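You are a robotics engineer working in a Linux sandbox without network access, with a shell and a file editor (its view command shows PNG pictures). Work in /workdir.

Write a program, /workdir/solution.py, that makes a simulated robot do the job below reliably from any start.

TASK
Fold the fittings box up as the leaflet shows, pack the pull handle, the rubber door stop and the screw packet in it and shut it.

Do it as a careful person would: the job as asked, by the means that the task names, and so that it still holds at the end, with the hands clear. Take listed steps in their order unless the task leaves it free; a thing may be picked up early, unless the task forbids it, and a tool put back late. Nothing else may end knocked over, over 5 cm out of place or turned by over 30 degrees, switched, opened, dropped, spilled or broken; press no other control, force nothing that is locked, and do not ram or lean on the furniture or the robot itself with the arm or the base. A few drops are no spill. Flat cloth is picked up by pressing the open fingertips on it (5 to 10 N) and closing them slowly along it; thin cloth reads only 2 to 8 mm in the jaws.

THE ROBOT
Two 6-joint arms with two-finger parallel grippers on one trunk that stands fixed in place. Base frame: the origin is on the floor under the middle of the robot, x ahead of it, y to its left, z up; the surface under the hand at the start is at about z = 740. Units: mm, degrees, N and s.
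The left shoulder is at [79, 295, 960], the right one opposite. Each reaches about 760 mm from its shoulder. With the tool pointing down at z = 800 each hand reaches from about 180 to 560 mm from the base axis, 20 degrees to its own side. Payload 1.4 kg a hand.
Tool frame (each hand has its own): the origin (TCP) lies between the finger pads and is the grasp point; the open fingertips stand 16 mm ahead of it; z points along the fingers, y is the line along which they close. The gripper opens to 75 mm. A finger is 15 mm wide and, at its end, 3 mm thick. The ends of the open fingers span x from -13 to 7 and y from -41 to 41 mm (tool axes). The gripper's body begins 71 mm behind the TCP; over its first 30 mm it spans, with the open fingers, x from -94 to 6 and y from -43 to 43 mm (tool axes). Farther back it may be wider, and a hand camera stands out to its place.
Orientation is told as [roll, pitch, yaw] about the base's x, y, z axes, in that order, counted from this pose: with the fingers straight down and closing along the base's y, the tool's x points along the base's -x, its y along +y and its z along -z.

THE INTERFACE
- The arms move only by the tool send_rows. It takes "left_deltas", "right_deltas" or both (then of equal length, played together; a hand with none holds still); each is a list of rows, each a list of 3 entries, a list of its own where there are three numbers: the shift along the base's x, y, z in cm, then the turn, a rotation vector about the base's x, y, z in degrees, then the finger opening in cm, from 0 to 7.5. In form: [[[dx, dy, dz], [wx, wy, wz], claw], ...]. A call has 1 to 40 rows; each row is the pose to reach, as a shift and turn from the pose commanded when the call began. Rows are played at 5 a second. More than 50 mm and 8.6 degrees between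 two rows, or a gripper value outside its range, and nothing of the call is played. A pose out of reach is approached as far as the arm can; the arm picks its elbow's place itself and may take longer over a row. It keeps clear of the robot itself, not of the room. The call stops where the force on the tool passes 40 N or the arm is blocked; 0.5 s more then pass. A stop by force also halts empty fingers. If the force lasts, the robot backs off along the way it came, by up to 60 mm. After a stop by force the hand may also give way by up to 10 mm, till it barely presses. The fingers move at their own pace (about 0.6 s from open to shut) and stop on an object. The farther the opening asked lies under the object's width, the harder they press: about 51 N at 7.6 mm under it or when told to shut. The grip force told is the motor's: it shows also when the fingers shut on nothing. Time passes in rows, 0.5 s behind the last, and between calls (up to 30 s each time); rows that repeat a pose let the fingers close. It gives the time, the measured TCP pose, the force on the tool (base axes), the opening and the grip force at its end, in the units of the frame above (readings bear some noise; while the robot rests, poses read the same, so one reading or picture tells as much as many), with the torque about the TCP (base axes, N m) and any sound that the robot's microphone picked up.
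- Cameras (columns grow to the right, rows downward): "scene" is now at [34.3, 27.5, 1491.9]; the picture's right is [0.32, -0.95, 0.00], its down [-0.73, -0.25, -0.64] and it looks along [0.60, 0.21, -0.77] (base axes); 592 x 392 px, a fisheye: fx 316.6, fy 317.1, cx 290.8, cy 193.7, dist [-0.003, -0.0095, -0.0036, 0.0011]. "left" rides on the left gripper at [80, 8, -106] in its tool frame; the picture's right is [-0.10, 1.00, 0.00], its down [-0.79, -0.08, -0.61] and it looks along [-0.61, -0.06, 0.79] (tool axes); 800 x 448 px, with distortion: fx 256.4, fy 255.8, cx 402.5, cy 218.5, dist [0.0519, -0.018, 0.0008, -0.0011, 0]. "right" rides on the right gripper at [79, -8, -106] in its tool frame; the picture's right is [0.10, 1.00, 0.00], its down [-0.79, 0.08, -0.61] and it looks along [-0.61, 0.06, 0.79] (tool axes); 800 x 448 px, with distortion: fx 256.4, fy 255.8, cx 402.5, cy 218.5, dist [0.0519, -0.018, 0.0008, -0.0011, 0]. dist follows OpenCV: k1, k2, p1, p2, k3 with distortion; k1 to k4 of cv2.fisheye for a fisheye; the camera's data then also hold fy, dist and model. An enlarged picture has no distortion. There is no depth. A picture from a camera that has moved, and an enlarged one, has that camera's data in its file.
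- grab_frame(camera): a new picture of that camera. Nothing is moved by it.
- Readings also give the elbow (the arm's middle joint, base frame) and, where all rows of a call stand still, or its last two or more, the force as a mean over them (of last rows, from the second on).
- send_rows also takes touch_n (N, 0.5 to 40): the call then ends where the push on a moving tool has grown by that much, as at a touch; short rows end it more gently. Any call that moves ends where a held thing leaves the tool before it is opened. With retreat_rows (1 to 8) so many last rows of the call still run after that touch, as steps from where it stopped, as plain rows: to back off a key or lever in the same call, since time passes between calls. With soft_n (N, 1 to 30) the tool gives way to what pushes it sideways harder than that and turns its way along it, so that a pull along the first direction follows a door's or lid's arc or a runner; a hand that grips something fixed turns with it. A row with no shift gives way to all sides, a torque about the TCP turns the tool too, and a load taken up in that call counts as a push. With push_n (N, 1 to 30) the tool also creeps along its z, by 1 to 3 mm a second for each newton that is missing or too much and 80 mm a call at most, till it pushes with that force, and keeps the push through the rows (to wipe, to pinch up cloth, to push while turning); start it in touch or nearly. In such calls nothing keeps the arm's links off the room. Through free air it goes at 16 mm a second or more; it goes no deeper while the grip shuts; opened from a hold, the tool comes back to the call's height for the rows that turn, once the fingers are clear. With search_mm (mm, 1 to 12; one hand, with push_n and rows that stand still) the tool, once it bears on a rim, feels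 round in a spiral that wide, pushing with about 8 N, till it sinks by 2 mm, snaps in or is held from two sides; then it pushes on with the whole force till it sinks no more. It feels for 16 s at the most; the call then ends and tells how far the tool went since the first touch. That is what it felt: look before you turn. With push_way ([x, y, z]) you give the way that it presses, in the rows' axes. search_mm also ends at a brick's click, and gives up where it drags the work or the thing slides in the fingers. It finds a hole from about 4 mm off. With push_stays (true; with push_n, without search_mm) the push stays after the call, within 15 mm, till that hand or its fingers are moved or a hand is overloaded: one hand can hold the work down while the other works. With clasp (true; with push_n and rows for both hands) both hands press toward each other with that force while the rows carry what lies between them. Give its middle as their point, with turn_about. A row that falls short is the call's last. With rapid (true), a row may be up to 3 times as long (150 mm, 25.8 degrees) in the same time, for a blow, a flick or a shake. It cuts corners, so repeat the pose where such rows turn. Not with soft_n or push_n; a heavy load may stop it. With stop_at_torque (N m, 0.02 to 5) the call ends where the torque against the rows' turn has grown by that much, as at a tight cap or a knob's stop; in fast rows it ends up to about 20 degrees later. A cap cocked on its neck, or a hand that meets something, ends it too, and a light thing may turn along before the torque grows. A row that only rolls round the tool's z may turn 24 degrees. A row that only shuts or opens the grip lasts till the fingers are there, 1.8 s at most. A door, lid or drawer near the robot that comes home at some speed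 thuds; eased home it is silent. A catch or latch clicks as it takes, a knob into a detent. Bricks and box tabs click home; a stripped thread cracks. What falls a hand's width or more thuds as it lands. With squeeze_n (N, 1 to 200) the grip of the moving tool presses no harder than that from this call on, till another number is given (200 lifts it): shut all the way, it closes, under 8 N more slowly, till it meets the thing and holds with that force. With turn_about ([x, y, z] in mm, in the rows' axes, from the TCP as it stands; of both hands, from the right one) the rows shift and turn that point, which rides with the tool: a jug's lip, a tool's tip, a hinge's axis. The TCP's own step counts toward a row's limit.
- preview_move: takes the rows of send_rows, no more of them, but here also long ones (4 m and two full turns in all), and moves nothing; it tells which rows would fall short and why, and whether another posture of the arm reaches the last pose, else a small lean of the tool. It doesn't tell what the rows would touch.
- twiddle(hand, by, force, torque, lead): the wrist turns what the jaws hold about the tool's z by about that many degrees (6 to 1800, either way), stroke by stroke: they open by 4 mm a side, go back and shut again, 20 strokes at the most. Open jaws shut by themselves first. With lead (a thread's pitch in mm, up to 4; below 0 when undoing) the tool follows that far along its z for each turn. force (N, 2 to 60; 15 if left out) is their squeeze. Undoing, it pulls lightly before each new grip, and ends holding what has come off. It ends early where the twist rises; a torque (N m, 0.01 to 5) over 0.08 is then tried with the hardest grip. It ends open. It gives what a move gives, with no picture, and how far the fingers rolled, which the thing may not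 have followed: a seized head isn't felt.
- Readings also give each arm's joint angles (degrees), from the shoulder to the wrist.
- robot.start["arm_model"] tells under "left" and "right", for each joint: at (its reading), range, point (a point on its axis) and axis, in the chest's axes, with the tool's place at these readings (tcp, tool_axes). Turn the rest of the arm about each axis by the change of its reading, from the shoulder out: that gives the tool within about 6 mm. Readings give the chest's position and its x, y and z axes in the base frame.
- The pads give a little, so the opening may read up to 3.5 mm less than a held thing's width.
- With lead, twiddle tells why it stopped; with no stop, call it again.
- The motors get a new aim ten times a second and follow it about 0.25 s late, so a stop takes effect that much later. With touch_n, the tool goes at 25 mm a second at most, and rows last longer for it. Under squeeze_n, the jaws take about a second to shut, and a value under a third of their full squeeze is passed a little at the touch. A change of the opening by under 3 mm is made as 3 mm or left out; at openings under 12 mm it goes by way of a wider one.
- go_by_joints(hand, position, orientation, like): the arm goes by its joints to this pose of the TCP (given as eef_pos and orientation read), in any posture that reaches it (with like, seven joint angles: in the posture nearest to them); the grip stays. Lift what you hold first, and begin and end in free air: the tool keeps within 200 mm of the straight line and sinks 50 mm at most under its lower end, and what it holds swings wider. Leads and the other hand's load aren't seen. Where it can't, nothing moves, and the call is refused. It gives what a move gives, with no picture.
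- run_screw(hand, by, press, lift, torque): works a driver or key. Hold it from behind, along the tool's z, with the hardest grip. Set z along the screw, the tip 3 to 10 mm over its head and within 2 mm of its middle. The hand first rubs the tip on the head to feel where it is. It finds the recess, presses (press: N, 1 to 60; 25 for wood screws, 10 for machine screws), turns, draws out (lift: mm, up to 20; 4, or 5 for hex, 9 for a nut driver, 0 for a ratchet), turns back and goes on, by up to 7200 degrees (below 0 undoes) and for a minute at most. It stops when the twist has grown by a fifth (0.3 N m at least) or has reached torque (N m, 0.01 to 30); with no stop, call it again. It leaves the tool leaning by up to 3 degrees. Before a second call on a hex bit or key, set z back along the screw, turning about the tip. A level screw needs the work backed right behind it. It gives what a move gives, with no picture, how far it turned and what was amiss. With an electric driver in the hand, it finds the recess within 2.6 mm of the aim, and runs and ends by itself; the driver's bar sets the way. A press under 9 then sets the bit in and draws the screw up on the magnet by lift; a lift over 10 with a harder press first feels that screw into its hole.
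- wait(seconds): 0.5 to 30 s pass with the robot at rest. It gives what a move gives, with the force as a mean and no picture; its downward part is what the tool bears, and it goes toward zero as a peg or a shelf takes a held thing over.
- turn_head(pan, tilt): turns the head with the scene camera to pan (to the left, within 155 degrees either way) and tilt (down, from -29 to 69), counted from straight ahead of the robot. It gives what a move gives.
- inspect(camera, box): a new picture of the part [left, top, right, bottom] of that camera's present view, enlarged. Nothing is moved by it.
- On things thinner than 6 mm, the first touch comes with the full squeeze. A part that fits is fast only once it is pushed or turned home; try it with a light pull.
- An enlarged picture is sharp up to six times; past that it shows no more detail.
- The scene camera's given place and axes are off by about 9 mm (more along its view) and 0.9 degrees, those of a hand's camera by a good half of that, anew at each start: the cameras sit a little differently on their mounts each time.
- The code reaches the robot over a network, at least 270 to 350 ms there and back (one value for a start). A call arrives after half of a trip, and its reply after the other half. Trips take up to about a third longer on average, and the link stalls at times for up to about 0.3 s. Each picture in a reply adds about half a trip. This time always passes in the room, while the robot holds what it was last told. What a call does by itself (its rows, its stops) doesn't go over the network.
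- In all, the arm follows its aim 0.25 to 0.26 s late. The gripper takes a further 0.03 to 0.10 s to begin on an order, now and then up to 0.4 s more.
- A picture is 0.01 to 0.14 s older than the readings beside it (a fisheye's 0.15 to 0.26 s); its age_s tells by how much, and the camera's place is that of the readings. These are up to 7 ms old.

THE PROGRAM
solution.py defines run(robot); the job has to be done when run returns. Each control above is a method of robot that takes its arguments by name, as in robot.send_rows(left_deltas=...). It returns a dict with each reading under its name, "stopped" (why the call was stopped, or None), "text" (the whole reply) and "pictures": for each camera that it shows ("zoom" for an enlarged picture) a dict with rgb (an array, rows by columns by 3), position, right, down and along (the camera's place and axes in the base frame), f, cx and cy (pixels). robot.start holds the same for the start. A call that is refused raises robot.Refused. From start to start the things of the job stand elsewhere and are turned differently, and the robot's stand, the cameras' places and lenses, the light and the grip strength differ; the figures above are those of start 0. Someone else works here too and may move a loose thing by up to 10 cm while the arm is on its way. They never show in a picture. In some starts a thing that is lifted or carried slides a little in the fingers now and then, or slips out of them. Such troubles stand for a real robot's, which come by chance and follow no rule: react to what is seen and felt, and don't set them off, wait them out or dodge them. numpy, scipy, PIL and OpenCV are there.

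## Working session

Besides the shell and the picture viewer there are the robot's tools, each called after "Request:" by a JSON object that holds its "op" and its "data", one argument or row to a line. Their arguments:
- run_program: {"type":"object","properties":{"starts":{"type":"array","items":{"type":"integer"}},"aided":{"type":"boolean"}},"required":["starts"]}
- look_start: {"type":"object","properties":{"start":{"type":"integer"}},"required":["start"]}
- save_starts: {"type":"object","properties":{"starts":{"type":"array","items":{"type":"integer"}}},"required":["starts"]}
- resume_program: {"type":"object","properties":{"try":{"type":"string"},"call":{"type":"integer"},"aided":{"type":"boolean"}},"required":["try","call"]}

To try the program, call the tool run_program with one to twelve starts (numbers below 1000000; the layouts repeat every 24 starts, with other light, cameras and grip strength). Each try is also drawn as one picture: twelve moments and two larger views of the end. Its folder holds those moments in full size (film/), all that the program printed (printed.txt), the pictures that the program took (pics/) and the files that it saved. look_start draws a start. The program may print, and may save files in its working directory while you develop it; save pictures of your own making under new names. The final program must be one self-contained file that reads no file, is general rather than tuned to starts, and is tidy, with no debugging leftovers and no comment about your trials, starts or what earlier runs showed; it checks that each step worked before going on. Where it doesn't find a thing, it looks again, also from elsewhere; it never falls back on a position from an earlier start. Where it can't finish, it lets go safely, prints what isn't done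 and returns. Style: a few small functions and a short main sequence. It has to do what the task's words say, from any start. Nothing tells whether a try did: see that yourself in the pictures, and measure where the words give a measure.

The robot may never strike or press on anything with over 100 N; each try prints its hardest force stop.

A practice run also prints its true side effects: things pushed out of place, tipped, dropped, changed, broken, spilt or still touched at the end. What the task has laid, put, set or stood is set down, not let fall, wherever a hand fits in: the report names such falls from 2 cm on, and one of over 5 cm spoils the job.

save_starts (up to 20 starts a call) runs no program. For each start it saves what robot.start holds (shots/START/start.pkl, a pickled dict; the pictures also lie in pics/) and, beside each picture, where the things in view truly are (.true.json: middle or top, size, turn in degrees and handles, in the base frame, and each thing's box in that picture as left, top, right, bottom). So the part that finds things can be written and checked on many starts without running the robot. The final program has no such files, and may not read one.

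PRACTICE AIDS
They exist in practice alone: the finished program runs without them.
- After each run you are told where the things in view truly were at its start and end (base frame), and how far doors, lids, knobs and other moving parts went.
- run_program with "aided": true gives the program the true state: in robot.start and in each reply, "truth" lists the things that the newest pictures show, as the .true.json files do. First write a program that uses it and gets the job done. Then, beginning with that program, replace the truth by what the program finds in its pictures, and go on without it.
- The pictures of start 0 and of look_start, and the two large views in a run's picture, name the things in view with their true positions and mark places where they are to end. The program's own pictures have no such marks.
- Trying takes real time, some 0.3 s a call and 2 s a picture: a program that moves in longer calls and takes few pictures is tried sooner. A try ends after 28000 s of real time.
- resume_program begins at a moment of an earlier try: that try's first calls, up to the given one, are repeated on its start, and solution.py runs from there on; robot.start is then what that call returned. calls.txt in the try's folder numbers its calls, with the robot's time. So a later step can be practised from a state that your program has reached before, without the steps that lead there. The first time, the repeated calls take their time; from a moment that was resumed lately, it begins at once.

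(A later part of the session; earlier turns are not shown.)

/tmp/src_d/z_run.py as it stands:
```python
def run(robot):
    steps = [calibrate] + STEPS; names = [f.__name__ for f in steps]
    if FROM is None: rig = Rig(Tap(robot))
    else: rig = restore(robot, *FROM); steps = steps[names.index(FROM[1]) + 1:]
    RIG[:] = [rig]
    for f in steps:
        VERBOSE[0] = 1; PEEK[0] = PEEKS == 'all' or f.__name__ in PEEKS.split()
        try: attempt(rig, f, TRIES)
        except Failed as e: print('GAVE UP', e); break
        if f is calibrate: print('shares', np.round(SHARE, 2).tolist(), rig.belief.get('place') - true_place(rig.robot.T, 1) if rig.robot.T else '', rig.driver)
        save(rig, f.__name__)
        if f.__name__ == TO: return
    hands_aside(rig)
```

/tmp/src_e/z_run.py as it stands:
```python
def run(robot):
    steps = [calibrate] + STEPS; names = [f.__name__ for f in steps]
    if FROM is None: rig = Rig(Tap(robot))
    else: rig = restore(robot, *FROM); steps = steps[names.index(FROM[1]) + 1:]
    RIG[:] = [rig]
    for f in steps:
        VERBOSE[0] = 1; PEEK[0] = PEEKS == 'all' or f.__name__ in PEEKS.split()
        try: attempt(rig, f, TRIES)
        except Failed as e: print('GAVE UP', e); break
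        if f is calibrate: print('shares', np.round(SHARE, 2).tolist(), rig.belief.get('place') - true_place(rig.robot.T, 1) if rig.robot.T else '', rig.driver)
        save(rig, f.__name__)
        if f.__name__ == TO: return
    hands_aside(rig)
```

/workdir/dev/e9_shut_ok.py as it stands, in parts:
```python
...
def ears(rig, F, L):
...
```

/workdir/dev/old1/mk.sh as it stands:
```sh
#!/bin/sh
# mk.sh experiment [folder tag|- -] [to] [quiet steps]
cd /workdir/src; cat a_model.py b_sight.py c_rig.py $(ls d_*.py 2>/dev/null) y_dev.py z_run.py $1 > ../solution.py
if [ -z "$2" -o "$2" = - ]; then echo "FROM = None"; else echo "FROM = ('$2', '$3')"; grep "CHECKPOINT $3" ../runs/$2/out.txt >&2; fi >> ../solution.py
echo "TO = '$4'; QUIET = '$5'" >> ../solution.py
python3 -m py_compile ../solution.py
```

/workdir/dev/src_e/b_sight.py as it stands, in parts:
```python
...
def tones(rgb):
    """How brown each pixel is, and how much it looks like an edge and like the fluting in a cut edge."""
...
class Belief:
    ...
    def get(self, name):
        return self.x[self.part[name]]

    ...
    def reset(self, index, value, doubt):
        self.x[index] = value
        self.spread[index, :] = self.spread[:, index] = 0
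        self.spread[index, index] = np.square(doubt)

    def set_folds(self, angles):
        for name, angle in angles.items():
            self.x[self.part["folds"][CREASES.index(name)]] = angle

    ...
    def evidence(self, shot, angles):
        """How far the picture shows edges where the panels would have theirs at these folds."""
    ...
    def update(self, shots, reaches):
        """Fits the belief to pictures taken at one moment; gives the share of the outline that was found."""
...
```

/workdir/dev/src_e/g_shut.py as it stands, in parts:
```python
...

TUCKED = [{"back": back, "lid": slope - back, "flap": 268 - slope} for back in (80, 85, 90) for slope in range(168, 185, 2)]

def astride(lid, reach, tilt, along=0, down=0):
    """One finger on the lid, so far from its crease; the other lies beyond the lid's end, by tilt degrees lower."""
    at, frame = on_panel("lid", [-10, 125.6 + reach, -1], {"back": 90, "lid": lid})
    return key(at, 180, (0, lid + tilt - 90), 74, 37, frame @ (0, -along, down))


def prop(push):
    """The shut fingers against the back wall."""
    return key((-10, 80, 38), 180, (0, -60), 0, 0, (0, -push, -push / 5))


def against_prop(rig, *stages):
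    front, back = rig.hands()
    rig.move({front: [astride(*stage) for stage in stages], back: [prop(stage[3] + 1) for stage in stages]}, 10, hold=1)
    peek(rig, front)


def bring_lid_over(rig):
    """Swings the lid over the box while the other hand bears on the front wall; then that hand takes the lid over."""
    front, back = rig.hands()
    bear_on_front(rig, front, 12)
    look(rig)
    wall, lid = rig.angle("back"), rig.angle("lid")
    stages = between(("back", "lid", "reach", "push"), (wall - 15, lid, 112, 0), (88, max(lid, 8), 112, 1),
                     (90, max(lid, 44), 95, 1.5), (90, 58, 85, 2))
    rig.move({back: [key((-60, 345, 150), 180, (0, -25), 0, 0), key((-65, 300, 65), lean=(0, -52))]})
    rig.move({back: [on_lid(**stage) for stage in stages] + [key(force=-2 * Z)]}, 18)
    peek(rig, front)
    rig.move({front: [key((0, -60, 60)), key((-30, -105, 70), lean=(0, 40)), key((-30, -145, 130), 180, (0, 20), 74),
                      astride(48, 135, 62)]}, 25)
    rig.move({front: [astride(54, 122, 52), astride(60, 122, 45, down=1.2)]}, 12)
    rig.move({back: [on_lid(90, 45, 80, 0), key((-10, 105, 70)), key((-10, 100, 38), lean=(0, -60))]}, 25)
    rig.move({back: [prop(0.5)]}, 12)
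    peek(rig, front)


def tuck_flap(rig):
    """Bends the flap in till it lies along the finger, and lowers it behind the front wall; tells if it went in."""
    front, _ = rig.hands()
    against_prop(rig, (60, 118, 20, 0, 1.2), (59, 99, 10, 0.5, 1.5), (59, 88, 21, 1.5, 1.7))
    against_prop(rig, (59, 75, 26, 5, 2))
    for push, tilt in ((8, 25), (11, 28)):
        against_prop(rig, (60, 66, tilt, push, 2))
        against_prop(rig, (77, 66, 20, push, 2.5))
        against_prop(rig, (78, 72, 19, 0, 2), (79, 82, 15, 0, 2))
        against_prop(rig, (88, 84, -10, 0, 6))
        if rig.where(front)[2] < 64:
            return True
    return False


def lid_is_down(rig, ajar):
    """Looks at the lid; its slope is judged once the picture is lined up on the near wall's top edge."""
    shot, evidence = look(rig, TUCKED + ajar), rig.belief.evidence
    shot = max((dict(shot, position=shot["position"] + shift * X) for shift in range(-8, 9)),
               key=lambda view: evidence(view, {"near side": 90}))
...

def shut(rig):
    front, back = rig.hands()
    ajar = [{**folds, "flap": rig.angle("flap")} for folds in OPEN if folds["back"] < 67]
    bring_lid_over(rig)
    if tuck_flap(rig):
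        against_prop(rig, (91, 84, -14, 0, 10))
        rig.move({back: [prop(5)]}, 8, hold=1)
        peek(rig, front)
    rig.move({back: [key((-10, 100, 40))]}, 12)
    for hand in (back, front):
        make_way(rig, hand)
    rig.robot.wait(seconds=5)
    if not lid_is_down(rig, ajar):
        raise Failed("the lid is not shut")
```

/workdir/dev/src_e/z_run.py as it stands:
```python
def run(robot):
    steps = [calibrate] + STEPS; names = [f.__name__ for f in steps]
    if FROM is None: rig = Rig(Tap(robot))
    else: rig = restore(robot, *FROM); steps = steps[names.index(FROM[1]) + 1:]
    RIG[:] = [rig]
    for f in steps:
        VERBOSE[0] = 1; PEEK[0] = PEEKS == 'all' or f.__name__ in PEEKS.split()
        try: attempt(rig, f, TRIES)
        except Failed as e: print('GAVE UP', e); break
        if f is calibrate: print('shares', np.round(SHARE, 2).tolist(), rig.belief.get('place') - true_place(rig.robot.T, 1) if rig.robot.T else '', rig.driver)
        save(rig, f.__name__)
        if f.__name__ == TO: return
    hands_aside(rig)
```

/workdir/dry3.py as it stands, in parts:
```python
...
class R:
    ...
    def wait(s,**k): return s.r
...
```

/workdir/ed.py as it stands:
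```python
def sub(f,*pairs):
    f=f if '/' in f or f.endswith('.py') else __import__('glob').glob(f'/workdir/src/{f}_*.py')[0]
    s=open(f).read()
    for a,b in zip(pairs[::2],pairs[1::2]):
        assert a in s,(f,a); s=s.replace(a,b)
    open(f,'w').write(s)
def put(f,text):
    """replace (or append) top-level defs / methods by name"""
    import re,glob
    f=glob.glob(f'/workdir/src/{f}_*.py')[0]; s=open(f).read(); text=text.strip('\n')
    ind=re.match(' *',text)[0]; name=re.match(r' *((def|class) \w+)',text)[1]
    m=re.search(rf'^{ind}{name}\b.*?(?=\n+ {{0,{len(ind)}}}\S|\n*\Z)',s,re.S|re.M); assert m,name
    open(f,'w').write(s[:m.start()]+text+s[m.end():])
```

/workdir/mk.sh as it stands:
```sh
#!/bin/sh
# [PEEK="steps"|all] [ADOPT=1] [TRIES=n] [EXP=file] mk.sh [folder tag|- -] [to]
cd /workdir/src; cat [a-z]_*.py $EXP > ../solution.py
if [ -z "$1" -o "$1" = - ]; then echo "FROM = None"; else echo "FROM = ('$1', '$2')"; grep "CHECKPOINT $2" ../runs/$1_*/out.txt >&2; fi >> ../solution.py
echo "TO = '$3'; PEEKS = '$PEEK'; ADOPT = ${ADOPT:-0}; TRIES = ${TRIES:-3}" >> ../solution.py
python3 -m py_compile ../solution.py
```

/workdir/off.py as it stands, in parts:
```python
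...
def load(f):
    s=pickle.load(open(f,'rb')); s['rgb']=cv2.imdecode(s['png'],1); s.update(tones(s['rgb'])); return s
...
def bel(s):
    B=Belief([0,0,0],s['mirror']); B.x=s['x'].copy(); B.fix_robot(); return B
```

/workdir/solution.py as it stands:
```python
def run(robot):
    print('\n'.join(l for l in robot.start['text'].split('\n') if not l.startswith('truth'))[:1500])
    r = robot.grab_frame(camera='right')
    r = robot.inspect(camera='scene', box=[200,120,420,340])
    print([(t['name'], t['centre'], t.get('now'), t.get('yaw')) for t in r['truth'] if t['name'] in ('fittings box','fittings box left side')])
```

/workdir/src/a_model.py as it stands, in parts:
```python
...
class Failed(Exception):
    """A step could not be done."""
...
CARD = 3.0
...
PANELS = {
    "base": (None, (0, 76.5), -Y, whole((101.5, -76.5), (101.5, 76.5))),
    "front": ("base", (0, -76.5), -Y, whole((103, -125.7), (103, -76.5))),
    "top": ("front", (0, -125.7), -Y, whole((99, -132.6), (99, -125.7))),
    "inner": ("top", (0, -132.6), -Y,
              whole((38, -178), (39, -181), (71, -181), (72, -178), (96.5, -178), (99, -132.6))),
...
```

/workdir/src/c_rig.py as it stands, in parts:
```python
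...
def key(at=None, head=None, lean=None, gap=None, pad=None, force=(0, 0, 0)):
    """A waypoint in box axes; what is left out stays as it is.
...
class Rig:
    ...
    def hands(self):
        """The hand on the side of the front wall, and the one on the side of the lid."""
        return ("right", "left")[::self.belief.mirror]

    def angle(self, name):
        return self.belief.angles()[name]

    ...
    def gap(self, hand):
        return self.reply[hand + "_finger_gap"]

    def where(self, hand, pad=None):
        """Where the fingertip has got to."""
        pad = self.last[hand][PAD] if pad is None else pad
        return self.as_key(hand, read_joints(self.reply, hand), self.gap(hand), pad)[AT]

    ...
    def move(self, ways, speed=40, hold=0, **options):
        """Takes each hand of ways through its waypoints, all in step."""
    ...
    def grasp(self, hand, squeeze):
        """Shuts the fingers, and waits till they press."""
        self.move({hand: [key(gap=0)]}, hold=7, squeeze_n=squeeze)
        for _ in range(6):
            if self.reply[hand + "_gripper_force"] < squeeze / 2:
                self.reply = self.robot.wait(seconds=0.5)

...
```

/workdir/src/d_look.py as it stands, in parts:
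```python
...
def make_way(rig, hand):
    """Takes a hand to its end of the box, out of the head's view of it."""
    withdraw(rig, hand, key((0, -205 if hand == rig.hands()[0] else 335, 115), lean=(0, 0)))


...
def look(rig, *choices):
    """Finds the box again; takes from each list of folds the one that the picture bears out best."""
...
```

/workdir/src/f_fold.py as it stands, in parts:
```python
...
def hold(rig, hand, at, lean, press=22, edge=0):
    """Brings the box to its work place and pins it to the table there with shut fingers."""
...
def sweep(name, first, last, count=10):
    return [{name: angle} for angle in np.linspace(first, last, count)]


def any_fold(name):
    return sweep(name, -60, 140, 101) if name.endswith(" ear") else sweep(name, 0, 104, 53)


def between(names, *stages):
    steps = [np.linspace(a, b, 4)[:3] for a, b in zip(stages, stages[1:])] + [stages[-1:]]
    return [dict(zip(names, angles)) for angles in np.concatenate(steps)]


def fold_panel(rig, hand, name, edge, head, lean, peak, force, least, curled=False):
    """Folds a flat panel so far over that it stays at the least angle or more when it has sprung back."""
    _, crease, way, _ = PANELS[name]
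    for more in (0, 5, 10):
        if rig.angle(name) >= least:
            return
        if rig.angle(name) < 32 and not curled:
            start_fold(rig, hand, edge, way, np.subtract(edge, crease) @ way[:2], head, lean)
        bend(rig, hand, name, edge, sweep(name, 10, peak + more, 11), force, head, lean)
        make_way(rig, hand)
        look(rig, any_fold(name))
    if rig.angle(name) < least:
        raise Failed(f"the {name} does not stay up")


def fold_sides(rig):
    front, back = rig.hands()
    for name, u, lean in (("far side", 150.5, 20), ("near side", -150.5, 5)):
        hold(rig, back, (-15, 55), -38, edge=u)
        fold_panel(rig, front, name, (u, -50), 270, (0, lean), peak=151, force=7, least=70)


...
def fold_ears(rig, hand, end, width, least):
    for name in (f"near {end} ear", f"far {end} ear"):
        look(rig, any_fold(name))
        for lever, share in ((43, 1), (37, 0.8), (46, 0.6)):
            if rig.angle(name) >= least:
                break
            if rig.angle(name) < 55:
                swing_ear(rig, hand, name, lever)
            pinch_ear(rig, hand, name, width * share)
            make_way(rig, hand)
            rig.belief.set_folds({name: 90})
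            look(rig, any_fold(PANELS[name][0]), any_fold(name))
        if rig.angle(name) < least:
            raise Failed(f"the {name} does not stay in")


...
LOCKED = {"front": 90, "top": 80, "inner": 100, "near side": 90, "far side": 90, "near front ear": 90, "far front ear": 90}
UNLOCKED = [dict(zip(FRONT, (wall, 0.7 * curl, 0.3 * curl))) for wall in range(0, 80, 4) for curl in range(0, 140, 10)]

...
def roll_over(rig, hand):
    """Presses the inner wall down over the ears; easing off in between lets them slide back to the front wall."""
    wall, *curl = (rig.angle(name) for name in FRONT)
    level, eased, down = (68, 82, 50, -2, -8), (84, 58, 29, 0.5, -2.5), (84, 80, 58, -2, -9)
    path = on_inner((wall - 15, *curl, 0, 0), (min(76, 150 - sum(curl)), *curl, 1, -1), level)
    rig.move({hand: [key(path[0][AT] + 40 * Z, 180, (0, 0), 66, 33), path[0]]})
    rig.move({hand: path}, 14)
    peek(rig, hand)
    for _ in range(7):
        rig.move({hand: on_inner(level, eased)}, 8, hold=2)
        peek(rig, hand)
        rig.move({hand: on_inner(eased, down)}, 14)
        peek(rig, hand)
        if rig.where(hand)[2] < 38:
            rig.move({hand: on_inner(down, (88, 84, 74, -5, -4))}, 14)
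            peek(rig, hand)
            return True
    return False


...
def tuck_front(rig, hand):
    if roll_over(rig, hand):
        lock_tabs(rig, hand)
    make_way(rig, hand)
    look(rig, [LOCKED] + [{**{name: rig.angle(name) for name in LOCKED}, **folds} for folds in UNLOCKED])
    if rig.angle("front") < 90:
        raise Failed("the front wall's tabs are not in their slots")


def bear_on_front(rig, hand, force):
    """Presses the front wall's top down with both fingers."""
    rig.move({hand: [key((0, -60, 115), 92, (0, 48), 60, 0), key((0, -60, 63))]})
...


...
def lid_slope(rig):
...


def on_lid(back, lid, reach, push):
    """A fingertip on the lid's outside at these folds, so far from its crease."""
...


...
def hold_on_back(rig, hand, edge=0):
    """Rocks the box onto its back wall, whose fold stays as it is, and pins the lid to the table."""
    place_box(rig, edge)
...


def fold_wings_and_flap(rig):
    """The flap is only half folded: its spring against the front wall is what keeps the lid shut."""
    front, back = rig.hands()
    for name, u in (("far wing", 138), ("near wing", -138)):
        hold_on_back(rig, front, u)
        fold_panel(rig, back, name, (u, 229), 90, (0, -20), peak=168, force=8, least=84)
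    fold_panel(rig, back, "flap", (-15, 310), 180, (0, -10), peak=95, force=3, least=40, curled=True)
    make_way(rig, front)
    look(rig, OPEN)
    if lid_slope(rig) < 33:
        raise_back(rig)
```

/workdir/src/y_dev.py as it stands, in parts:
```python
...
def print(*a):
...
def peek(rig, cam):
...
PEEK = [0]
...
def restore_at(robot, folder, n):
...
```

```bash
cd /workdir && sed -n '268,330p' src/b_sight.py; cat > t11.py <<'P'
from off import *
import json
ref=load('runs/105_start312/shots/101.pkl'); B=bel(ref)
c=json.load(open('runs/104_start312/pics/138_zoom.json')); rgb=np.array(Image.open('runs/104_start312/pics/138_zoom.png').convert('RGB'))
s={**ref,**{k:(np.array(v) if isinstance(v,list) else v) for k,v in c.items() if k in('position','right','down','along','f','cx','cy')},'rgb':rgb,**tones(rgb)}
s['axes']=np.array([s[k] for k in("right","down","along")]); s['unsure']=['far side']
B.set_folds({'far side':0}); B.reset(B.part['place'],B.get('place'),(15,15,4)); print(B.update([s],(12,6,3)),B.get('place'))
print([(a,round(float(B.evidence(s,{'far side':a})),2)) for a in range(0,140,6)])
P
python3 t11.py
```

```text
    def evidence(self, shot, angles):
        """How far the picture shows edges where the panels would have theirs at these folds."""
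        camera, placed = self.camera(shot), fold({**self.angles(), **angles})
        eye, use = self.to_box(camera["position"]), rim_of(angles) & RIM_FREE
        points, ahead, outer = (on_panels(placed, RIM_POINT[use] + step, RIM_PANEL[use])
                                for step in (0, np.cross(RIM_OUT[use], Z), RIM_OUT[use]))
        spot = project(camera, self.to_base(points))
        along = project(camera, self.to_base(ahead)) - spot
        seen = in_picture(shot, spot) & ~self.hidden(shot, points) & (panel_seen(placed, eye, points, 8) < 0)
        across = unit(along[:, ::-1] * [1, -1])
        near = spot + np.multiply.outer((-1, 0, 1), across)
        edge = np.hypot(*[sample(right, near) * across[:, 0] + sample(down, near) * across[:, 1]
                          for right, down in shot["slope"]])
        fluted = (((outer - points) * unit(eye - points)).sum(1) > 0.4) & (abs(RIM_OUT[use, 0]) > 0.7)
        worth = np.tanh(edge.max(0)) - 0.5 + 3 * fluted * (sample(shot["fluting"], spot) - 0.4)
        return worth @ (seen * np.linalg.norm(along, axis=1))

    def edges(self, shot, reach):
        """Finds the box's outline within reach pixels; gives a function for the misfit."""
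        placed, eye = fold(self.angles()), self.to_box(self.camera(shot)["position"])
        middle, along, outer, upper = (self.pixels(shot, self.rim(RIM_POINT + step))
                                       for step in (0, np.cross(RIM_OUT, Z), RIM_OUT, Z))
        normal = unit((along - middle)[:, ::-1] * [1, -1])
        normal *= np.sign(((outer - middle) * normal).sum(1, keepdims=True))
        flat = RIM_POINT + np.sign(((upper - middle) * normal).sum(1, keepdims=True)) * Z * CARD / 2
        spot = self.pixels(shot, self.rim(flat))
        use = in_picture(shot, spot) & ~rim_of(shot.get("unsure", ()))
        use &= self.to_base(self.rim(flat))[:, 0] > self.brink + 15
        use &= (panel_seen(placed, eye, self.rim(flat + 5 * RIM_OUT)) < 0) & ~self.hidden(shot, self.rim(flat))
        use &= panel_seen(placed, eye, self.rim(flat + 0.5 * RIM_OUT)) < 0
        steps = np.arange(-reach - 1, reach + 1.01, 0.25)
        profile = sample(shot["brown"], spot[:, None] + steps[:, None] * normal[:, None])
        drop = profile[:, :-8] - profile[:, 8:]
        shot["sought"] = use.sum()
        use &= drop.max(1) > 8
        found = (spot + normal * steps[4:-4][drop.argmax(1)][:, None])[use]
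        return lambda: ((self.pixels(shot, self.rim(flat[use], RIM_PANEL[use])) - found) * normal[use]).sum(1)

    def fingertips(self, shot):
        """Where the open fingertips should show in their own hand's picture."""
        camera, half = self.camera(shot), shot["gaps"][shot["name"]] / 2 + 1
        return project(camera, camera["tcp"] + [[7, -half, 13], [7, half, 13]] @ camera["tool"].T)

    def learn_mount(self, shots):
        """Places a hand's camera by its fingertips, which are brown in none of its pictures of the card."""
        brown = np.max([shot["brown"] for shot in shots], 0)
        found = np.array([dark_tip(brown, near) for near in self.fingertips(shots[0])])
        start, firmness = self.x.copy(), np.linalg.inv(self.spread)
        for _ in range(3):
            term = self.slopes(shots[0], lambda: 2 * (self.fingertips(shots[0]) - found).ravel())
            self.solve(start, firmness, [term], 1000)

    def update(self, shots, reaches):
        """Fits the belief to pictures taken at one moment; gives the share of the outline that was found."""
        for shot in shots:
            index = self.part[shot["name"] + " shake"]
            self.reset(index, 0, self.prior[index])
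        start, firmness = self.x.copy(), np.linalg.inv(self.spread)
        for reach in reaches:
            left = self.solve(start, firmness, [self.slopes(s, self.edges(s, reach)) for s in shots], reach / 5)
        return (abs(left) < 2.5).sum() / max(20, sum(shot["sought"] for shot in shots))

    def solve(self, start, firmness, terms, scale):
0.9295774647887324 [391.3 -87.1   1.1]
[(0, 1.12), (6, -0.29), (12, -9.79), (18, -9.15), (24, -9.02), (30, -9.3), (36, -9.24), (42, -9.06), (48, -8.55), (54, -9.45), (60, -23.4), (66, -25.25), (72, -24.61), (78, -21.63), (84, -23.34), (90, -20.27), (96, -19.24), (102, -19.49), (108, -19.3), (114, -9.77), (120, 54.49), (126, 61.46), (132, 44.5), (138, 40.44)]
```

```bash
cd /workdir && cp -r src dev/src_f && cat > /tmp/exp.py <<'P'
def run(robot):
    rig = restore_at(robot, '105', 210); PEEK[0] = 1
    hand, back = rig.hands()
    rig.move({back: [key((-20, 55, 12)), key((-28, 15, 12)), key((-28, 15, 3)), key(force=-22 * Z)]}, 12)
    peek(rig, hand)
    v = rig.where(hand, 0)[1] + 4
    rig.move({hand: [key((-10, v, 17), lean=(0, 0), gap=15)]}, 12, hold=2, squeeze_n=200)
    peek(rig, hand)
    rig.move({hand: [key((-10, v, 33))]}, 12, hold=2)
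    peek(rig, hand)
    for squeeze, roll in ((30, 14), (45, 18)):
        rig.move({hand: [key(lean=(0, 0), gap=0)]}, 12, hold=4, squeeze_n=squeeze)
        peek(rig, hand)
        rig.move({hand: [key(lean=(0, -roll), force=(0, -3, -5))]}, 12, hold=3, squeeze_n=squeeze)
        peek(rig, hand)
        if rig.clicked: break
P
EXP=/tmp/exp.py ./mk.sh
```

```text
(no output)
```

Request:
{"op": "resume_program", "data": {
  "try": "105_start320",
  "call": 210,
  "aided": true
}}

```text
start 320: the program ran to its end; ended at 507 s after 10 calls; force stops 0; side effects: fit box is still touched; fit box front is still touched; fit box inner is still touched; picture: runs/107_start320/film.png
truly, at the start (base frame, mm): fittings box middle [398.0, -134.0, 741.0], turned -16.0 degrees; pull handle middle [604.0, 216.0, 750.0], turned 54.0 degrees; fittings box inside top [398.0, -132.0, 743.0], turned -16.0 degrees; rubber door stop middle [358.0, 370.0, 750.0], turned -144.0 degrees; screw packet middle [543.0, -359.0, 750.0], turned -170.0 degrees; electric cross screwdriver middle [534.0, 470.0, 899.0], turned -90.0 degrees; hanger screw middle [420.0, 503.0, 762.0], turned 0.0 degrees; hanger screw middle [420.0, 478.0, 762.0], turned 0.0 degrees; hanger screw middle [420.0, 528.0, 762.0], turned 0.0 degrees; hanger screw middle [420.0, 453.0, 762.0], turned 0.0 degrees; screw block middle [420.0, 490.0, 750.0], turned -90.0 degrees; way bar (green end pushed in: it drives in; red: o middle [529.0, 470.0, 848.0], slid to 5.0 (shut -5.0, open 5.0); hub cap middle [350.0, 605.0, 745.0], turned 0.0 degrees; fittings box left side middle [276.0, -99.0, 741.0], turned to 0.0 degrees (shut 90.0, open 0.0); electric cross screwdriver shaft middle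 [535.0, 470.0, 795.0], turned to -0.0 degrees (shut 0.0, open 360.0); fittings box left front ear middle [249.0, -198.0, 741.0], turned to -0.0 degrees (shut 90.0, open 0.0)
truly, at the end (base frame, mm): fittings box middle [406.0, -99.0, 741.0], turned -2.0 degrees; pull handle middle [516.0, 272.0, 750.0], turned -1.0 degrees; fittings box inside top [406.0, -97.0, 743.0], turned -2.0 degrees; rubber door stop middle [358.0, 370.0, 750.0], turned -144.0 degrees; screw packet middle [543.0, -359.0, 750.0], turned -170.0 degrees; fittings box wall top middle [404.0, -171.0, 791.0], turned to 79.7 degrees (shut 90.0, open 0.0); fittings box inner wall middle [404.0, -169.0, 768.0], turned to 100.7 degrees (shut 90.0, open 0.0); fittings box front wall middle [403.0, -175.0, 766.0], turned to 90.5 degrees (shut 90.0, open 0.0); fittings box left back ear middle [333.0, -22.0, 767.0], turned to 87.8 degrees (shut 90.0, open 0.0); fittings box left front ear middle [331.0, -170.0, 767.0], turned to 90.0 degrees (shut 90.0, open 0.0); fittings box back wall middle [409.0, 2.0, 741.0], turned to 0.0 degrees (shut 90.0, open 0.0); fittings box right front ear middle [476.0, -174.0, 767.0], turned to 90.0 degrees (shut 90.0, open 0.0); fittings box left side middle [304.0, -96.0, 766.0], turned to 88.8 degrees (shut 90.0, open 0.0); fittings box right back ear middle [482.0, -27.0, 767.0], turned to 88.2 degrees (shut 90.0, open 0.0); fittings box right side middle [508.0, -102.0, 766.0], turned to 88.8 degrees (shut 90.0, open 0.0); fittings box lid middle [411.0, 98.0, 742.0], turned to -0.0 degrees (shut 90.0, open 0.0)
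truly, parts that move: way bar (green end pushed in: it drives in; red: o slides from -5 (shut) to 5 (open) mm: 5 at the start, 5 to 5 on the way, 5 at the end; fittings box left side turns from 90 (shut) to 0 (open) degrees: 0 at the start, 0 to 142.2 on the way, 88.8 at the end; electric cross screwdriver shaft turns from 0 (shut) to 360 (open) degrees: -0 at the start, -0 to -0 on the way, -0 at the end; fittings box left front ear turns from 90 (shut) to 0 (open) degrees: -0 at the start, -16.5 to 140.2 on the way, 90 at the end; fittings box inner wall turns from 90 (shut) to 0 (open) degrees: -0 at the start, -0 to 109.8 on the way, 100.7 at the end; fittings box wall top turns from 90 (shut) to 0 (open) degrees: -0 at the start, -0.1 to 79.7 on the way, 79.7 at the end; fittings box front wall turns from 90 (shut) to 0 (open) degrees: -0 at the start, -0.1 to 90.5 on the way, 90.5 at the end; fittings box left lid wing turns from 90 (shut) to 0 (open) degrees: 0 at the start, 0 to 0 on the way, 0 at the end
```

```bash
cd /workdir; cat last.sh; cat $(ls -d runs/* | tail -1)/out.txt
```

```text
#!/bin/sh
# [MAX=chars] [FROM=step] last.sh [regex] [width] [run]
cd /workdir; date +%T; n=${3:-$(ls runs | tail -1 | cut -c1-3)}; for d in runs/${n}*; do echo "== $d"; (grep -hE "^(NOTE|FAILED|CLOSE)" $d/out.txt | sed -n "0,/xxxx/p" >/dev/null; sed -n "/${FROM:-.}/,\$p" $d/out.txt; tail -2 $d/printed.txt) | grep -v -e nanvar -e RuntimeWarn | cut -c1-${2:-200} | grep -E "${1:-^[^0-9]}" | sed -E 's/ err \[.*//; s/ fit (0\.[789].|1.00)//; s/CHECKPOINT/@/; s/=//g; s/^ *T [0-9]+ +\| saw *$//; s/^ *T //' | grep . | tr -s ' ' | tr '\n' ';' | head -c ${MAX:-2600}; echo; done
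CLOSE 211 15
211 l at=-28 15 3 o=180 0 -42 d=-4 3 -4 f=0 0 -22 F=3 -5 -24 g=0
   T 212 front=90 top=76 inner=104 fs=89 ffe=90 fbe=88 ns=89 nfe=90 nbe=88 x=406 y=-99 yaw=-2 
213 r at=-10 -84 17 o=180 0 0 d=0 1 0 f=0 0 0 F=-5 -2 2 g=15
   T 214  
215 r at=-10 -84 33 o=180 0 0 d=0 1 2 f=0 0 0 F=0 -1 3 g=15
   T 216  
217 r at=-10 -84 33 o=180 0 0 d=0 0 1 f=0 0 0 F=5 1 -1 g=9
   T 218  
NOTE 219 ['heard: click, click']
219 r at=-10 -84 33 o=180 0 -14 d=-1 -1 1 f=0 -3 -5 F=3 3 -7 g=12
   T 220 top=80 inner=101 
```

```bash
cd /workdir && sed -i '/rig.move({back: \[key((-20, 55, 12))/d' /tmp/exp.py && EXP=/tmp/exp.py ./mk.sh
```

```text
(no output)
```

Request:
{"op": "resume_program", "data": {
  "try": "105_start320",
  "call": 210,
  "aided": true
}}

```text
start 320: the program ran to its end; ended at 511 s after 13 calls; force stops 0; side effects: fit box is still touched; fit box front is still touched; fit box inner is still touched; picture: runs/108_start320/film.png
truly, at the start (base frame, mm): fittings box middle [398.0, -134.0, 741.0], turned -16.0 degrees; pull handle middle [604.0, 216.0, 750.0], turned 54.0 degrees; fittings box inside top [398.0, -132.0, 743.0], turned -16.0 degrees; rubber door stop middle [358.0, 370.0, 750.0], turned -144.0 degrees; screw packet middle [543.0, -359.0, 750.0], turned -170.0 degrees; electric cross screwdriver middle [534.0, 470.0, 899.0], turned -90.0 degrees; hanger screw middle [420.0, 503.0, 762.0], turned 0.0 degrees; hanger screw middle [420.0, 478.0, 762.0], turned 0.0 degrees; hanger screw middle [420.0, 528.0, 762.0], turned 0.0 degrees; hanger screw middle [420.0, 453.0, 762.0], turned 0.0 degrees; screw block middle [420.0, 490.0, 750.0], turned -90.0 degrees; way bar (green end pushed in: it drives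 in; red: o middle [529.0, 470.0, 848.0], slid to 5.0 (shut -5.0, open 5.0); hub cap middle [350.0, 605.0, 745.0], turned 0.0 degrees; fittings box left side middle [276.0, -99.0, 741.0], turned to 0.0 degrees (shut 90.0, open 0.0); electric cross screwdriver shaft middle [535.0, 470.0, 795.0], turned to -0.0 degrees (shut 0.0, open 360.0); fittings box left front ear middle [249.0, -198.0, 741.0], turned to -0.0 degrees (shut 90.0, open 0.0)
truly, at the end (base frame, mm): fittings box middle [406.0, -98.0, 750.0], turned -2.0 degrees; fittings box inside top [406.0, -96.0, 752.0], turned -2.0 degrees; screw packet middle [543.0, -359.0, 750.0], turned -170.0 degrees; fittings box wall top middle [404.0, -164.0, 808.0], turned to 70.7 degrees (shut 90.0, open 0.0); fittings box inner wall middle [404.0, -164.0, 785.0], turned to 109.4 degrees (shut 90.0, open 0.0); fittings box front wall middle [404.0, -171.0, 784.0], turned to 90.5 degrees (shut 90.0, open 0.0); fittings box back wall middle [409.0, 3.0, 741.0], turned to 6.6 degrees (shut 90.0, open 0.0); fittings box left back ear middle [333.0, -19.0, 767.0], turned to 87.8 degrees (shut 90.0, open 0.0); fittings box left front ear middle [331.0, -166.0, 784.0], turned to 90.0 degrees (shut 90.0, open 0.0); fittings box right back ear middle [483.0, -23.0, 767.0], turned to 88.1 degrees (shut 90.0, open 0.0); fittings box left side middle [304.0, -92.0, 775.0], turned to 88.8 degrees (shut 90.0, open 0.0); fittings box lid middle [411.0, 99.0, 742.0], turned to -0.0 degrees (shut 90.0, open 0.0); fittings box right side middle [508.0, -98.0, 775.0], turned to 88.7 degrees (shut 90.0, open 0.0); fittings box left lid wing middle [296.0, 105.0, 742.0], turned to 0.0 degrees (shut 90.0, open 0.0); fittings box right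 lid wing middle [527.0, 99.0, 742.0], turned to 0.0 degrees (shut 90.0, open 0.0); fittings box lid flap middle [414.0, 190.0, 742.0], turned to 0.0 degrees (shut 90.0, open 0.0)
truly, parts that move: way bar (green end pushed in: it drives in; red: o slides from -5 (shut) to 5 (open) mm: 5 at the start, 5 to 5 on the way, 5 at the end; fittings box left side turns from 90 (shut) to 0 (open) degrees: 0 at the start, 0 to 88.8 on the way, 88.8 at the end; electric cross screwdriver shaft turns from 0 (shut) to 360 (open) degrees: -0 at the start, -0 to -0 on the way, -0 at the end; fittings box left front ear turns from 90 (shut) to 0 (open) degrees: -0 at the start, -0 to 90 on the way, 90 at the end; fittings box inner wall turns from 90 (shut) to 0 (open) degrees: 104.9 at the start, 101.5 to 117.3 on the way, 109.4 at the end; fittings box front wall turns from 90 (shut) to 0 (open) degrees: 90.5 at the start, 88.9 to 90.5 on the way, 90.5 at the end; fittings box wall top turns from 90 (shut) to 0 (open) degrees: 75.4 at the start, 62.3 to 76.3 on the way, 70.7 at the end; fittings box back wall turns from 90 (shut) to 0 (open) degrees: 0 at the start, 0 to 6.7 on the way, 6.6 at the end
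```

```bash
cd /workdir; cat $(ls -d runs/* | tail -1)/out.txt
```

```text
   T 211 front=90 top=76 inner=105 fs=89 fbe=88 ns=89 nfe=90 nbe=88 x=406 y=-98 yaw=-2 
212 r at=-10 -83 17 o=180 0 0 d=2 3 1 f=0 0 0 F=-5 -3 1 g=15
   T 213 top=68 inner=103 
214 r at=-10 -83 33 o=180 0 0 d=1 2 -4 f=0 0 0 F=0 -1 5 g=15
   T 215 top=66 
216 r at=-10 -84 33 o=180 0 0 d=1 0 -3 f=0 0 0 F=1 -1 0 g=8
   T 217 top=70 inner=110 
218 r at=-10 -83 33 o=180 0 -14 d=0 0 1 f=0 -3 -5 F=2 3 -6 g=11
   T 219 top=76 inner=104 back=3 tilt=3 
220 r at=-10 -83 33 o=180 0 0 d=1 1 -5 f=0 0 0 F=-7 -3 4 g=8
   T 221 top=62 inner=117 back=0 tilt=0 
222 r at=-10 -83 33 o=180 0 -18 d=0 3 9 f=0 -3 -5 F=6 5 -10 g=11
   T 223 top=71 inner=110 back=7 tilt=7 
```

```bash
cd /workdir && python3 - <<'P'
from ed import *
sub('f','sweep(name, 0, 104, 53)','sweep(name, 0, 130, 66)',
'peak=151, force=7, least=70','peak=147, force=7, least=70',
'''        hold(rig, back, (-15, 55), -38, edge=u)
''','''        hold(rig, back, (-15, 55), -38, edge=u)
        look(rig, any_fold(name))
''',
'''        hold_on_back(rig, front, u)
''','''        hold_on_back(rig, front, u)
        look(rig, any_fold(name))
''',
'''        look(rig, any_fold(name))
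        for lever''','''        look(rig, any_fold(PANELS[name][0]), any_fold(name))
        for lever''',
'''UNLOCKED = [dict(zip(FRONT, (wall, 0.7 * curl, 0.3 * curl))) for wall in range(0, 80, 4) for curl in range(0, 140, 10)]''',
'''UNLOCKED = [dict(zip(FRONT, (wall, min(0.7 * curl, 42), max(0.3 * curl, curl - 42))))
            for wall in range(0, 80, 4) for curl in range(0, 140, 10)]''',
'''    level, eased, down = (68, 82, 50, -2, -8), (84, 58, 29, 0.5, -2.5), (84, 80, 58, -2, -9)
''','''    level, down = (68, 82, 50, -2, -8), (84, 80, 58, -2, -9)
    eased = 84, 58, max(29, curl[1]), 0.5, -2.5
''',
'''    if roll_over(rig, hand):
        lock_tabs(rig, hand)
''','''    if roll_over(rig, hand):
        if close_wall(rig, hand):
            lock_tabs(rig)
        rig.move({hand: [key(), key(gap=36), key(lean=(0, 0))]}, 12)
''',
'peak=95, force=3, least=40','peak=101, force=3, least=48')
put('f','''
def lock_tabs(rig):
    """Rolls the fingers, which drives the inner wall down; till it clicks, pins nearer and grips higher and harder."""
    front, back = rig.hands()
    rig.move({front: [key(lean=(0, -14), force=(0, -8, -8))]}, 12, hold=3, squeeze_n=24)
    peek(rig, front)
    if not rig.clicked:
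        rig.move({back: [key((-20, 55, 12)), key((-28, 15, 12)), key((-28, 15, CARD)), key(force=-22 * Z)]}, 12)
    for height, squeeze, roll in ((33, 30, 14), (33, 45, 18), (38, 50, 22)):
        if not rig.clicked:
            u, v, z = rig.where(front) + 3 * Y
            rig.move({front: [key((u, v, z), lean=(0, 0), gap=15), key((u, v, height))]}, 12, hold=1)
            rig.grasp(front, squeeze)
            rig.move({front: [key(lean=(0, -roll), force=(0, -3, -5))]}, 12, hold=3)
            peek(rig, front)
''')
sub('f','def lock_tabs(rig):','''def close_wall(rig, hand):
    """Squeezes the inner wall against the front wall; rolling the fingers lifts its tabs over the floor."""
    rig.move({hand: [key(gap=0, pad=18, force=(0, -4, -2))]}, 8, hold=2, squeeze_n=200)
    peek(rig, hand)
    for roll in (14, 18, 22, 22):
        lifting = [key((-10, -72, 19), lean=(0, roll), pad=0)] if rig.gap(hand) > 14 else []
        rig.move({hand: lifting + [key((-10, -73, 17), lean=(0, 0), pad=0)]}, 12, hold=3)
        peek(rig, hand)
        if rig.gap(hand) < 14:
            break
    return 5 < rig.gap(hand) < 14


def lock_tabs(rig):''')
put('g','''
def bring_lid_over(rig):
    """Swings the lid over the box while the other hand bears on the front wall.

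    A lid that is creased already is pushed near its crease, lest its wings come down on the back ears."""
    front, back = rig.hands()
    bear_on_front(rig, front, 12)
    look(rig)
    wall, lid = rig.angle("back"), rig.angle("lid")
    reach = np.interp(lid, (20, 40), (112, 25))
    stages = between(("back", "lid", "reach", "push"), (wall - 15, lid, reach, 0), (88, max(lid, 8), max(reach, 50), 1),
                     (90, max(lid, 44), 95, 1.5), (90, 58, 85, 2))
    rig.move({back: [key((-60, 345, 150), 180, (0, -25), 0, 0), key((-65, 300, 65), lean=(0, -52))]})
    rig.move({back: [on_lid(**stage) for stage in stages] + [key(force=-2 * Z)]}, 18)
    peek(rig, front)
    if rig.where(back)[2] > 120:
        rig.move({back: [on_lid(**stage) for stage in stages[2::-1]] + [key((-65, 300, 65))]}, 25)
        raise Failed("the lid does not come over the box")
    rig.move({front: [key((0, -60, 60)), key((-30, -105, 70), lean=(0, 40))]}, 25)
''')
sub('g','def tuck_flap(rig):','''def take_lid(rig):
    """The front hand goes astride the lid's end, and the other props the back wall."""
    front, back = rig.hands()
    rig.move({front: [key((-30, -145, 130), 180, (0, 20), 74, 0), astride(48, 135, 62)]}, 25)
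    rig.move({front: [astride(54, 122, 52), astride(60, 122, 45, down=1.2)]}, 12)
    rig.move({back: [on_lid(90, 45, 80, 0), key((-10, 105, 70)), key((-10, 100, 38), lean=(0, -60))]}, 25)
    rig.move({back: [prop(0.5)]}, 12)
    peek(rig, front)


def tuck_flap(rig):''','range(168, 185, 2)','range(160, 185, 2)')
put('g','''
def tuck_flap(rig):
    """Bends the flap in till it lies along the finger, and lowers it behind the front wall; tells if it went in.

    A flap that lands on the wall's top is lifted off it and pushed harder."""
    front, _ = rig.hands()
    against_prop(rig, (60, 118, 20, 0, 1.2), (59, 99, 10, 0.5, 1.5), (59, 88, 21, 1.5, 1.7))
    against_prop(rig, (59, 75, 26, 5, 2))
    for bent in ((60, 66, 25, 8, 2), (64, 64, 33, 8, -3), (62, 62, 37, 11, -5), (62, 60, 40, 13, -6)):
        against_prop(rig, bent)
        against_prop(rig, (77, 66, 20, bent[3], 2.5))
        if rig.where(front)[2] < 71:
            against_prop(rig, (78, 72, 19, 0, 2), (79, 82, 15, 0, 2))
            against_prop(rig, (88, 84, -10, 0, 6))
            if rig.where(front)[2] < 64:
                return True
            against_prop(rig, (77, 84, 24, 0, 2))
    return False
''')
put('g','''
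def shut(rig):
    front, back = rig.hands()
    ajar = [{**folds, "flap": min(55, rig.angle("flap"))} for folds in OPEN if folds["back"] < 67]
    if lid_slope(rig) < 130:
        bring_lid_over(rig)
    take_lid(rig)
    tucked = tuck_flap(rig)
    if tucked:
        against_prop(rig, (91, 84, -14, 0, 10))
        rig.move({back: [prop(5)]}, 8, hold=1)
        peek(rig, front)
    rig.move({back: [key((-10, 100, 40))]}, 12)
    for hand in (back, front):
        make_way(rig, hand)
    rig.robot.wait(seconds=5)
    if not (lid_is_down(rig, ajar) and tucked):
        raise Failed("the lid is not shut")
''')
sub('g','''            against_prop(rig, (77, 84, 24, 0, 2))
    return False''','''            against_prop(rig, (77, 84, 24, 0, 2))
    against_prop(rig, (70, 82, 20, 0, 2))
    return False''')
sub('x','tries=3','tries=4')
P
PEEK=all TRIES=1 ./mk.sh 105 pack
```

```text
../runs/105_start312/out.txt:CHECKPOINT pack 411 t=978
../runs/105_start314/out.txt:CHECKPOINT pack 413 t=1057
../runs/105_start319/out.txt:CHECKPOINT pack 389 t=971
../runs/105_start320/out.txt:CHECKPOINT pack 432 t=1048
```

Request:
{"op": "resume_program", "data": {
  "try": "105_start319",
  "call": 389,
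  "aided": true
}}

```text
start 319: the program ran to its end; ended at 1072 s after 38 calls; force stops 0; side effects: none; picture: runs/109_start319/film.png
truly, at the start (base frame, mm): fittings box middle [442.0, -135.0, 741.0], turned 19.0 degrees; pull handle middle [642.0, 202.0, 750.0], turned 2.0 degrees; fittings box inside top [441.0, -134.0, 743.0], turned 19.0 degrees; rubber door stop middle [462.0, 342.0, 750.0], turned -117.0 degrees; screw packet middle [674.0, -352.0, 750.0], turned -164.0 degrees; fittings box left side middle [322.0, -176.0, 741.0], turned to 0.0 degrees (shut 90.0, open 0.0); fittings box left back ear middle [290.0, -81.0, 741.0], turned to 0.0 degrees (shut 90.0, open 0.0); fittings box left front ear middle [356.0, -273.0, 741.0], turned to -0.0 degrees (shut 90.0, open 0.0); hanger screw middle [470.0, 453.0, 762.0], turned 0.0 degrees; hanger screw middle [470.0, 478.0, 762.0], turned 0.0 degrees; hanger screw middle [470.0, 503.0, 762.0], turned 0.0 degrees; hanger screw middle [470.0, 528.0, 762.0], turned 0.0 degrees; screw block middle [470.0, 490.0, 750.0], turned -90.0 degrees; hub cap middle [400.0, 605.0, 745.0], turned 0.0 degrees; fittings box back wall middle [409.0, -40.0, 741.0], turned to -0.0 degrees (shut 90.0, open 0.0); electric cross screwdriver middle [584.0, 470.0, 899.0], turned -90.0 degrees
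truly, at the end (base frame, mm): fittings box middle [395.0, -94.0, 741.0], turned 0.0 degrees; fittings box inside top [395.0, -93.0, 743.0], turned 0.0 degrees; rubber door stop middle [337.0, -105.0, 753.0], turned -110.0 degrees; screw packet middle [412.0, -115.0, 753.0], turned 179.0 degrees; hub cap middle [400.0, 605.0, 745.0], turned 0.0 degrees; hanger screw middle [470.0, 478.0, 762.0], turned 0.0 degrees; hanger screw middle [470.0, 453.0, 762.0], turned 0.0 degrees; hanger screw middle [470.0, 503.0, 762.0], turned 0.0 degrees; hanger screw middle [470.0, 528.0, 762.0], turned 0.0 degrees; screw block middle [470.0, 490.0, 750.0], turned -90.0 degrees; hub cap middle [400.0, 660.0, 745.0], turned 0.0 degrees; electric cross screwdriver middle [584.0, 470.0, 899.0], turned -90.0 degrees; way bar (green end pushed in: it drives in; red: o middle [579.0, 470.0, 848.0], slid to 5.0 (shut -5.0, open 5.0); fittings box left front ear middle [322.0, -168.0, 766.0], turned to 89.6 degrees (shut 90.0, open 0.0); fittings box wall top middle [395.0, -168.0, 791.0], turned to 88.2 degrees (shut 90.0, open 0.0); nylon wheel middle [400.0, 730.0, 745.0], turned -90.0 degrees
truly, parts that move: fittings box left side turns from 90 (shut) to 0 (open) degrees: 0 at the start, 0 to 142.4 on the way, 89.5 at the end; fittings box left back ear turns from 90 (shut) to 0 (open) degrees: 0 at the start, -16.8 to 163.2 on the way, 90.6 at the end; fittings box left front ear turns from 90 (shut) to 0 (open) degrees: -0 at the start, -16.9 to 139 on the way, 89.6 at the end; fittings box back wall turns from 90 (shut) to 0 (open) degrees: -0 at the start, -0 to 90.6 on the way, 89.8 at the end; way bar (green end pushed in: it drives in; red: o slides from -5 (shut) to 5 (open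) mm: 5 at the start, 5 to 5 on the way, 5 at the end; fittings box lid flap turns from 90 (shut) to 0 (open) degrees: 0 at the start, 0 to 117.8 on the way, 86.5 at the end; fittings box front wall turns from 90 (shut) to 0 (open) degrees: -0 at the start, -0.1 to 90.5 on the way, 89.4 at the end; fittings box wall top turns from 90 (shut) to 0 (open) degrees: -0 at the start, -0.4 to 91.4 on the way, 88.2 at the end
```

```bash
cd /workdir; cat > sh.sh <<'P'
#!/bin/sh
sed -E 's/ err \[.*//; s/ f=0 0 0//; s/ o=180 0/ o/; s/ g=.*//; s/at=-10 //' ${1:-$(ls -d /workdir/runs/* | tail -1)}/out.txt | grep -v " 80 38 o" | cut -c1-120
P
chmod +x sh.sh; ./sh.sh
```

```text
390 r at=0 -60 63 o=92 0 48 d=-1 1 0 F=0 1 -2
391 r at=0 -60 52 o=92 0 48 d=-1 0 2 f=0 0 -12 F=0 0 -17
   T 392 front=90 top=88 inner=91 back=33 fs=89 ffe=91 fbe=91 ns=89 nfe=91 nbe=87 x=394 y=-88 | saw  fit 1.00
393 l at=-65 300 65 o -52 d=0 0 -1 F=0 1 -2
394 l 7 99 o -52 d=-1 -1 -2 f=0 0 -2 F=0 -1 -4
   T 395 back=90 lid=56 flap=48 fw=97 nbe=90 nw=95 
396 r at=-30 -105 70 o=92 0 40 d=0 -1 0 F=-3 1 3
397 r -22 143 o 20 d=1 0 0 F=5 2 0
398 r -28 114 o 15 d=-2 -2 -3 f=0 -1 -1 F=-1 -1 -4
399 l 100 38 o -60 d=-1 -1 0 F=-1 -1 -2
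   T 401 lid=61 
402 r 2 98 o -10 d=0 -3 -1 f=0 0 -2 F=-5 -2 -1
   T 403  
404 r 14 91 o -5 d=0 -4 -6 f=0 3 -4 F=-4 0 -2
   T 405 back=89 lid=68 flap=70 
CLOSE 406 18
406 r 21 86 o -5 d=0 -2 -4 f=0 6 -6 F=4 10 -4
   T 407 back=85 lid=72 flap=88 fbe=89 
408 r 13 68 o 7 d=-1 1 7 f=0 7 -4 F=-4 4 -6
   T 409 lid=78 flap=90 
CLOSE 410 7
410 r 20 81 o 7 d=1 8 6 f=0 9 -1 F=0 8 0
   T 411 lid=74 flap=118 
CLOSE 412 6
412 r 13 68 o 7 d=-2 9 0 f=0 7 -4 F=1 3 -6
   T 413 lid=81 flap=111 
414 r -4 69 o 4 d=1 4 2 f=0 0 -2 F=0 -2 0
   T 415 back=90 lid=76 flap=97 y=-93 
416 r -7 56 o -12 d=0 4 -6 f=0 0 -6 F=4 2 -4
   T 417 lid=93 flap=88 
418 r -8 52 o -13 d=1 5 -2 f=0 0 -10 F=3 2 -9
   T 419  
   T 421  
422 l 100 40 o -60 d=0 0 0 F=-3 3 3
423 l at=0 335 115 o 0 d=-1 0 1 F=2 1 2
424 r at=0 -205 115 o 0 d=0 0 0 F=5 -1 0
   T 426  | saw back=90 lid=90(94) flap=88 fit 0.86
CHECKPOINT shut 426 t=1058
DRIVER 427 send_rows [584, 470, 899, -90, 0]
427 l at=-182 564 250 o 0 d=1 2 0 F=2 3 2
427 r at=-176 -375 250 o 0 d=1 -1 0 F=2 -3 2
```

```bash
cd /workdir && python3 - <<'P'
from ed import *
sub('g','(59, 99, 10, 0.5, 1.5), (59, 88, 21, 1.5, 1.7)','(59, 103, 10, 0.5, 1.5), (59, 92, 21, 1.5, 1.7)',
'((60, 66, 25, 8, 2), (64, 64, 33, 8, -3),','((61, 66, 26, 8, 1), (64, 66, 32, 7.5, -3),')
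P
PEEK=all TRIES=1 ./mk.sh 105 pack 2>/dev/null
```

```text
(no output)
```

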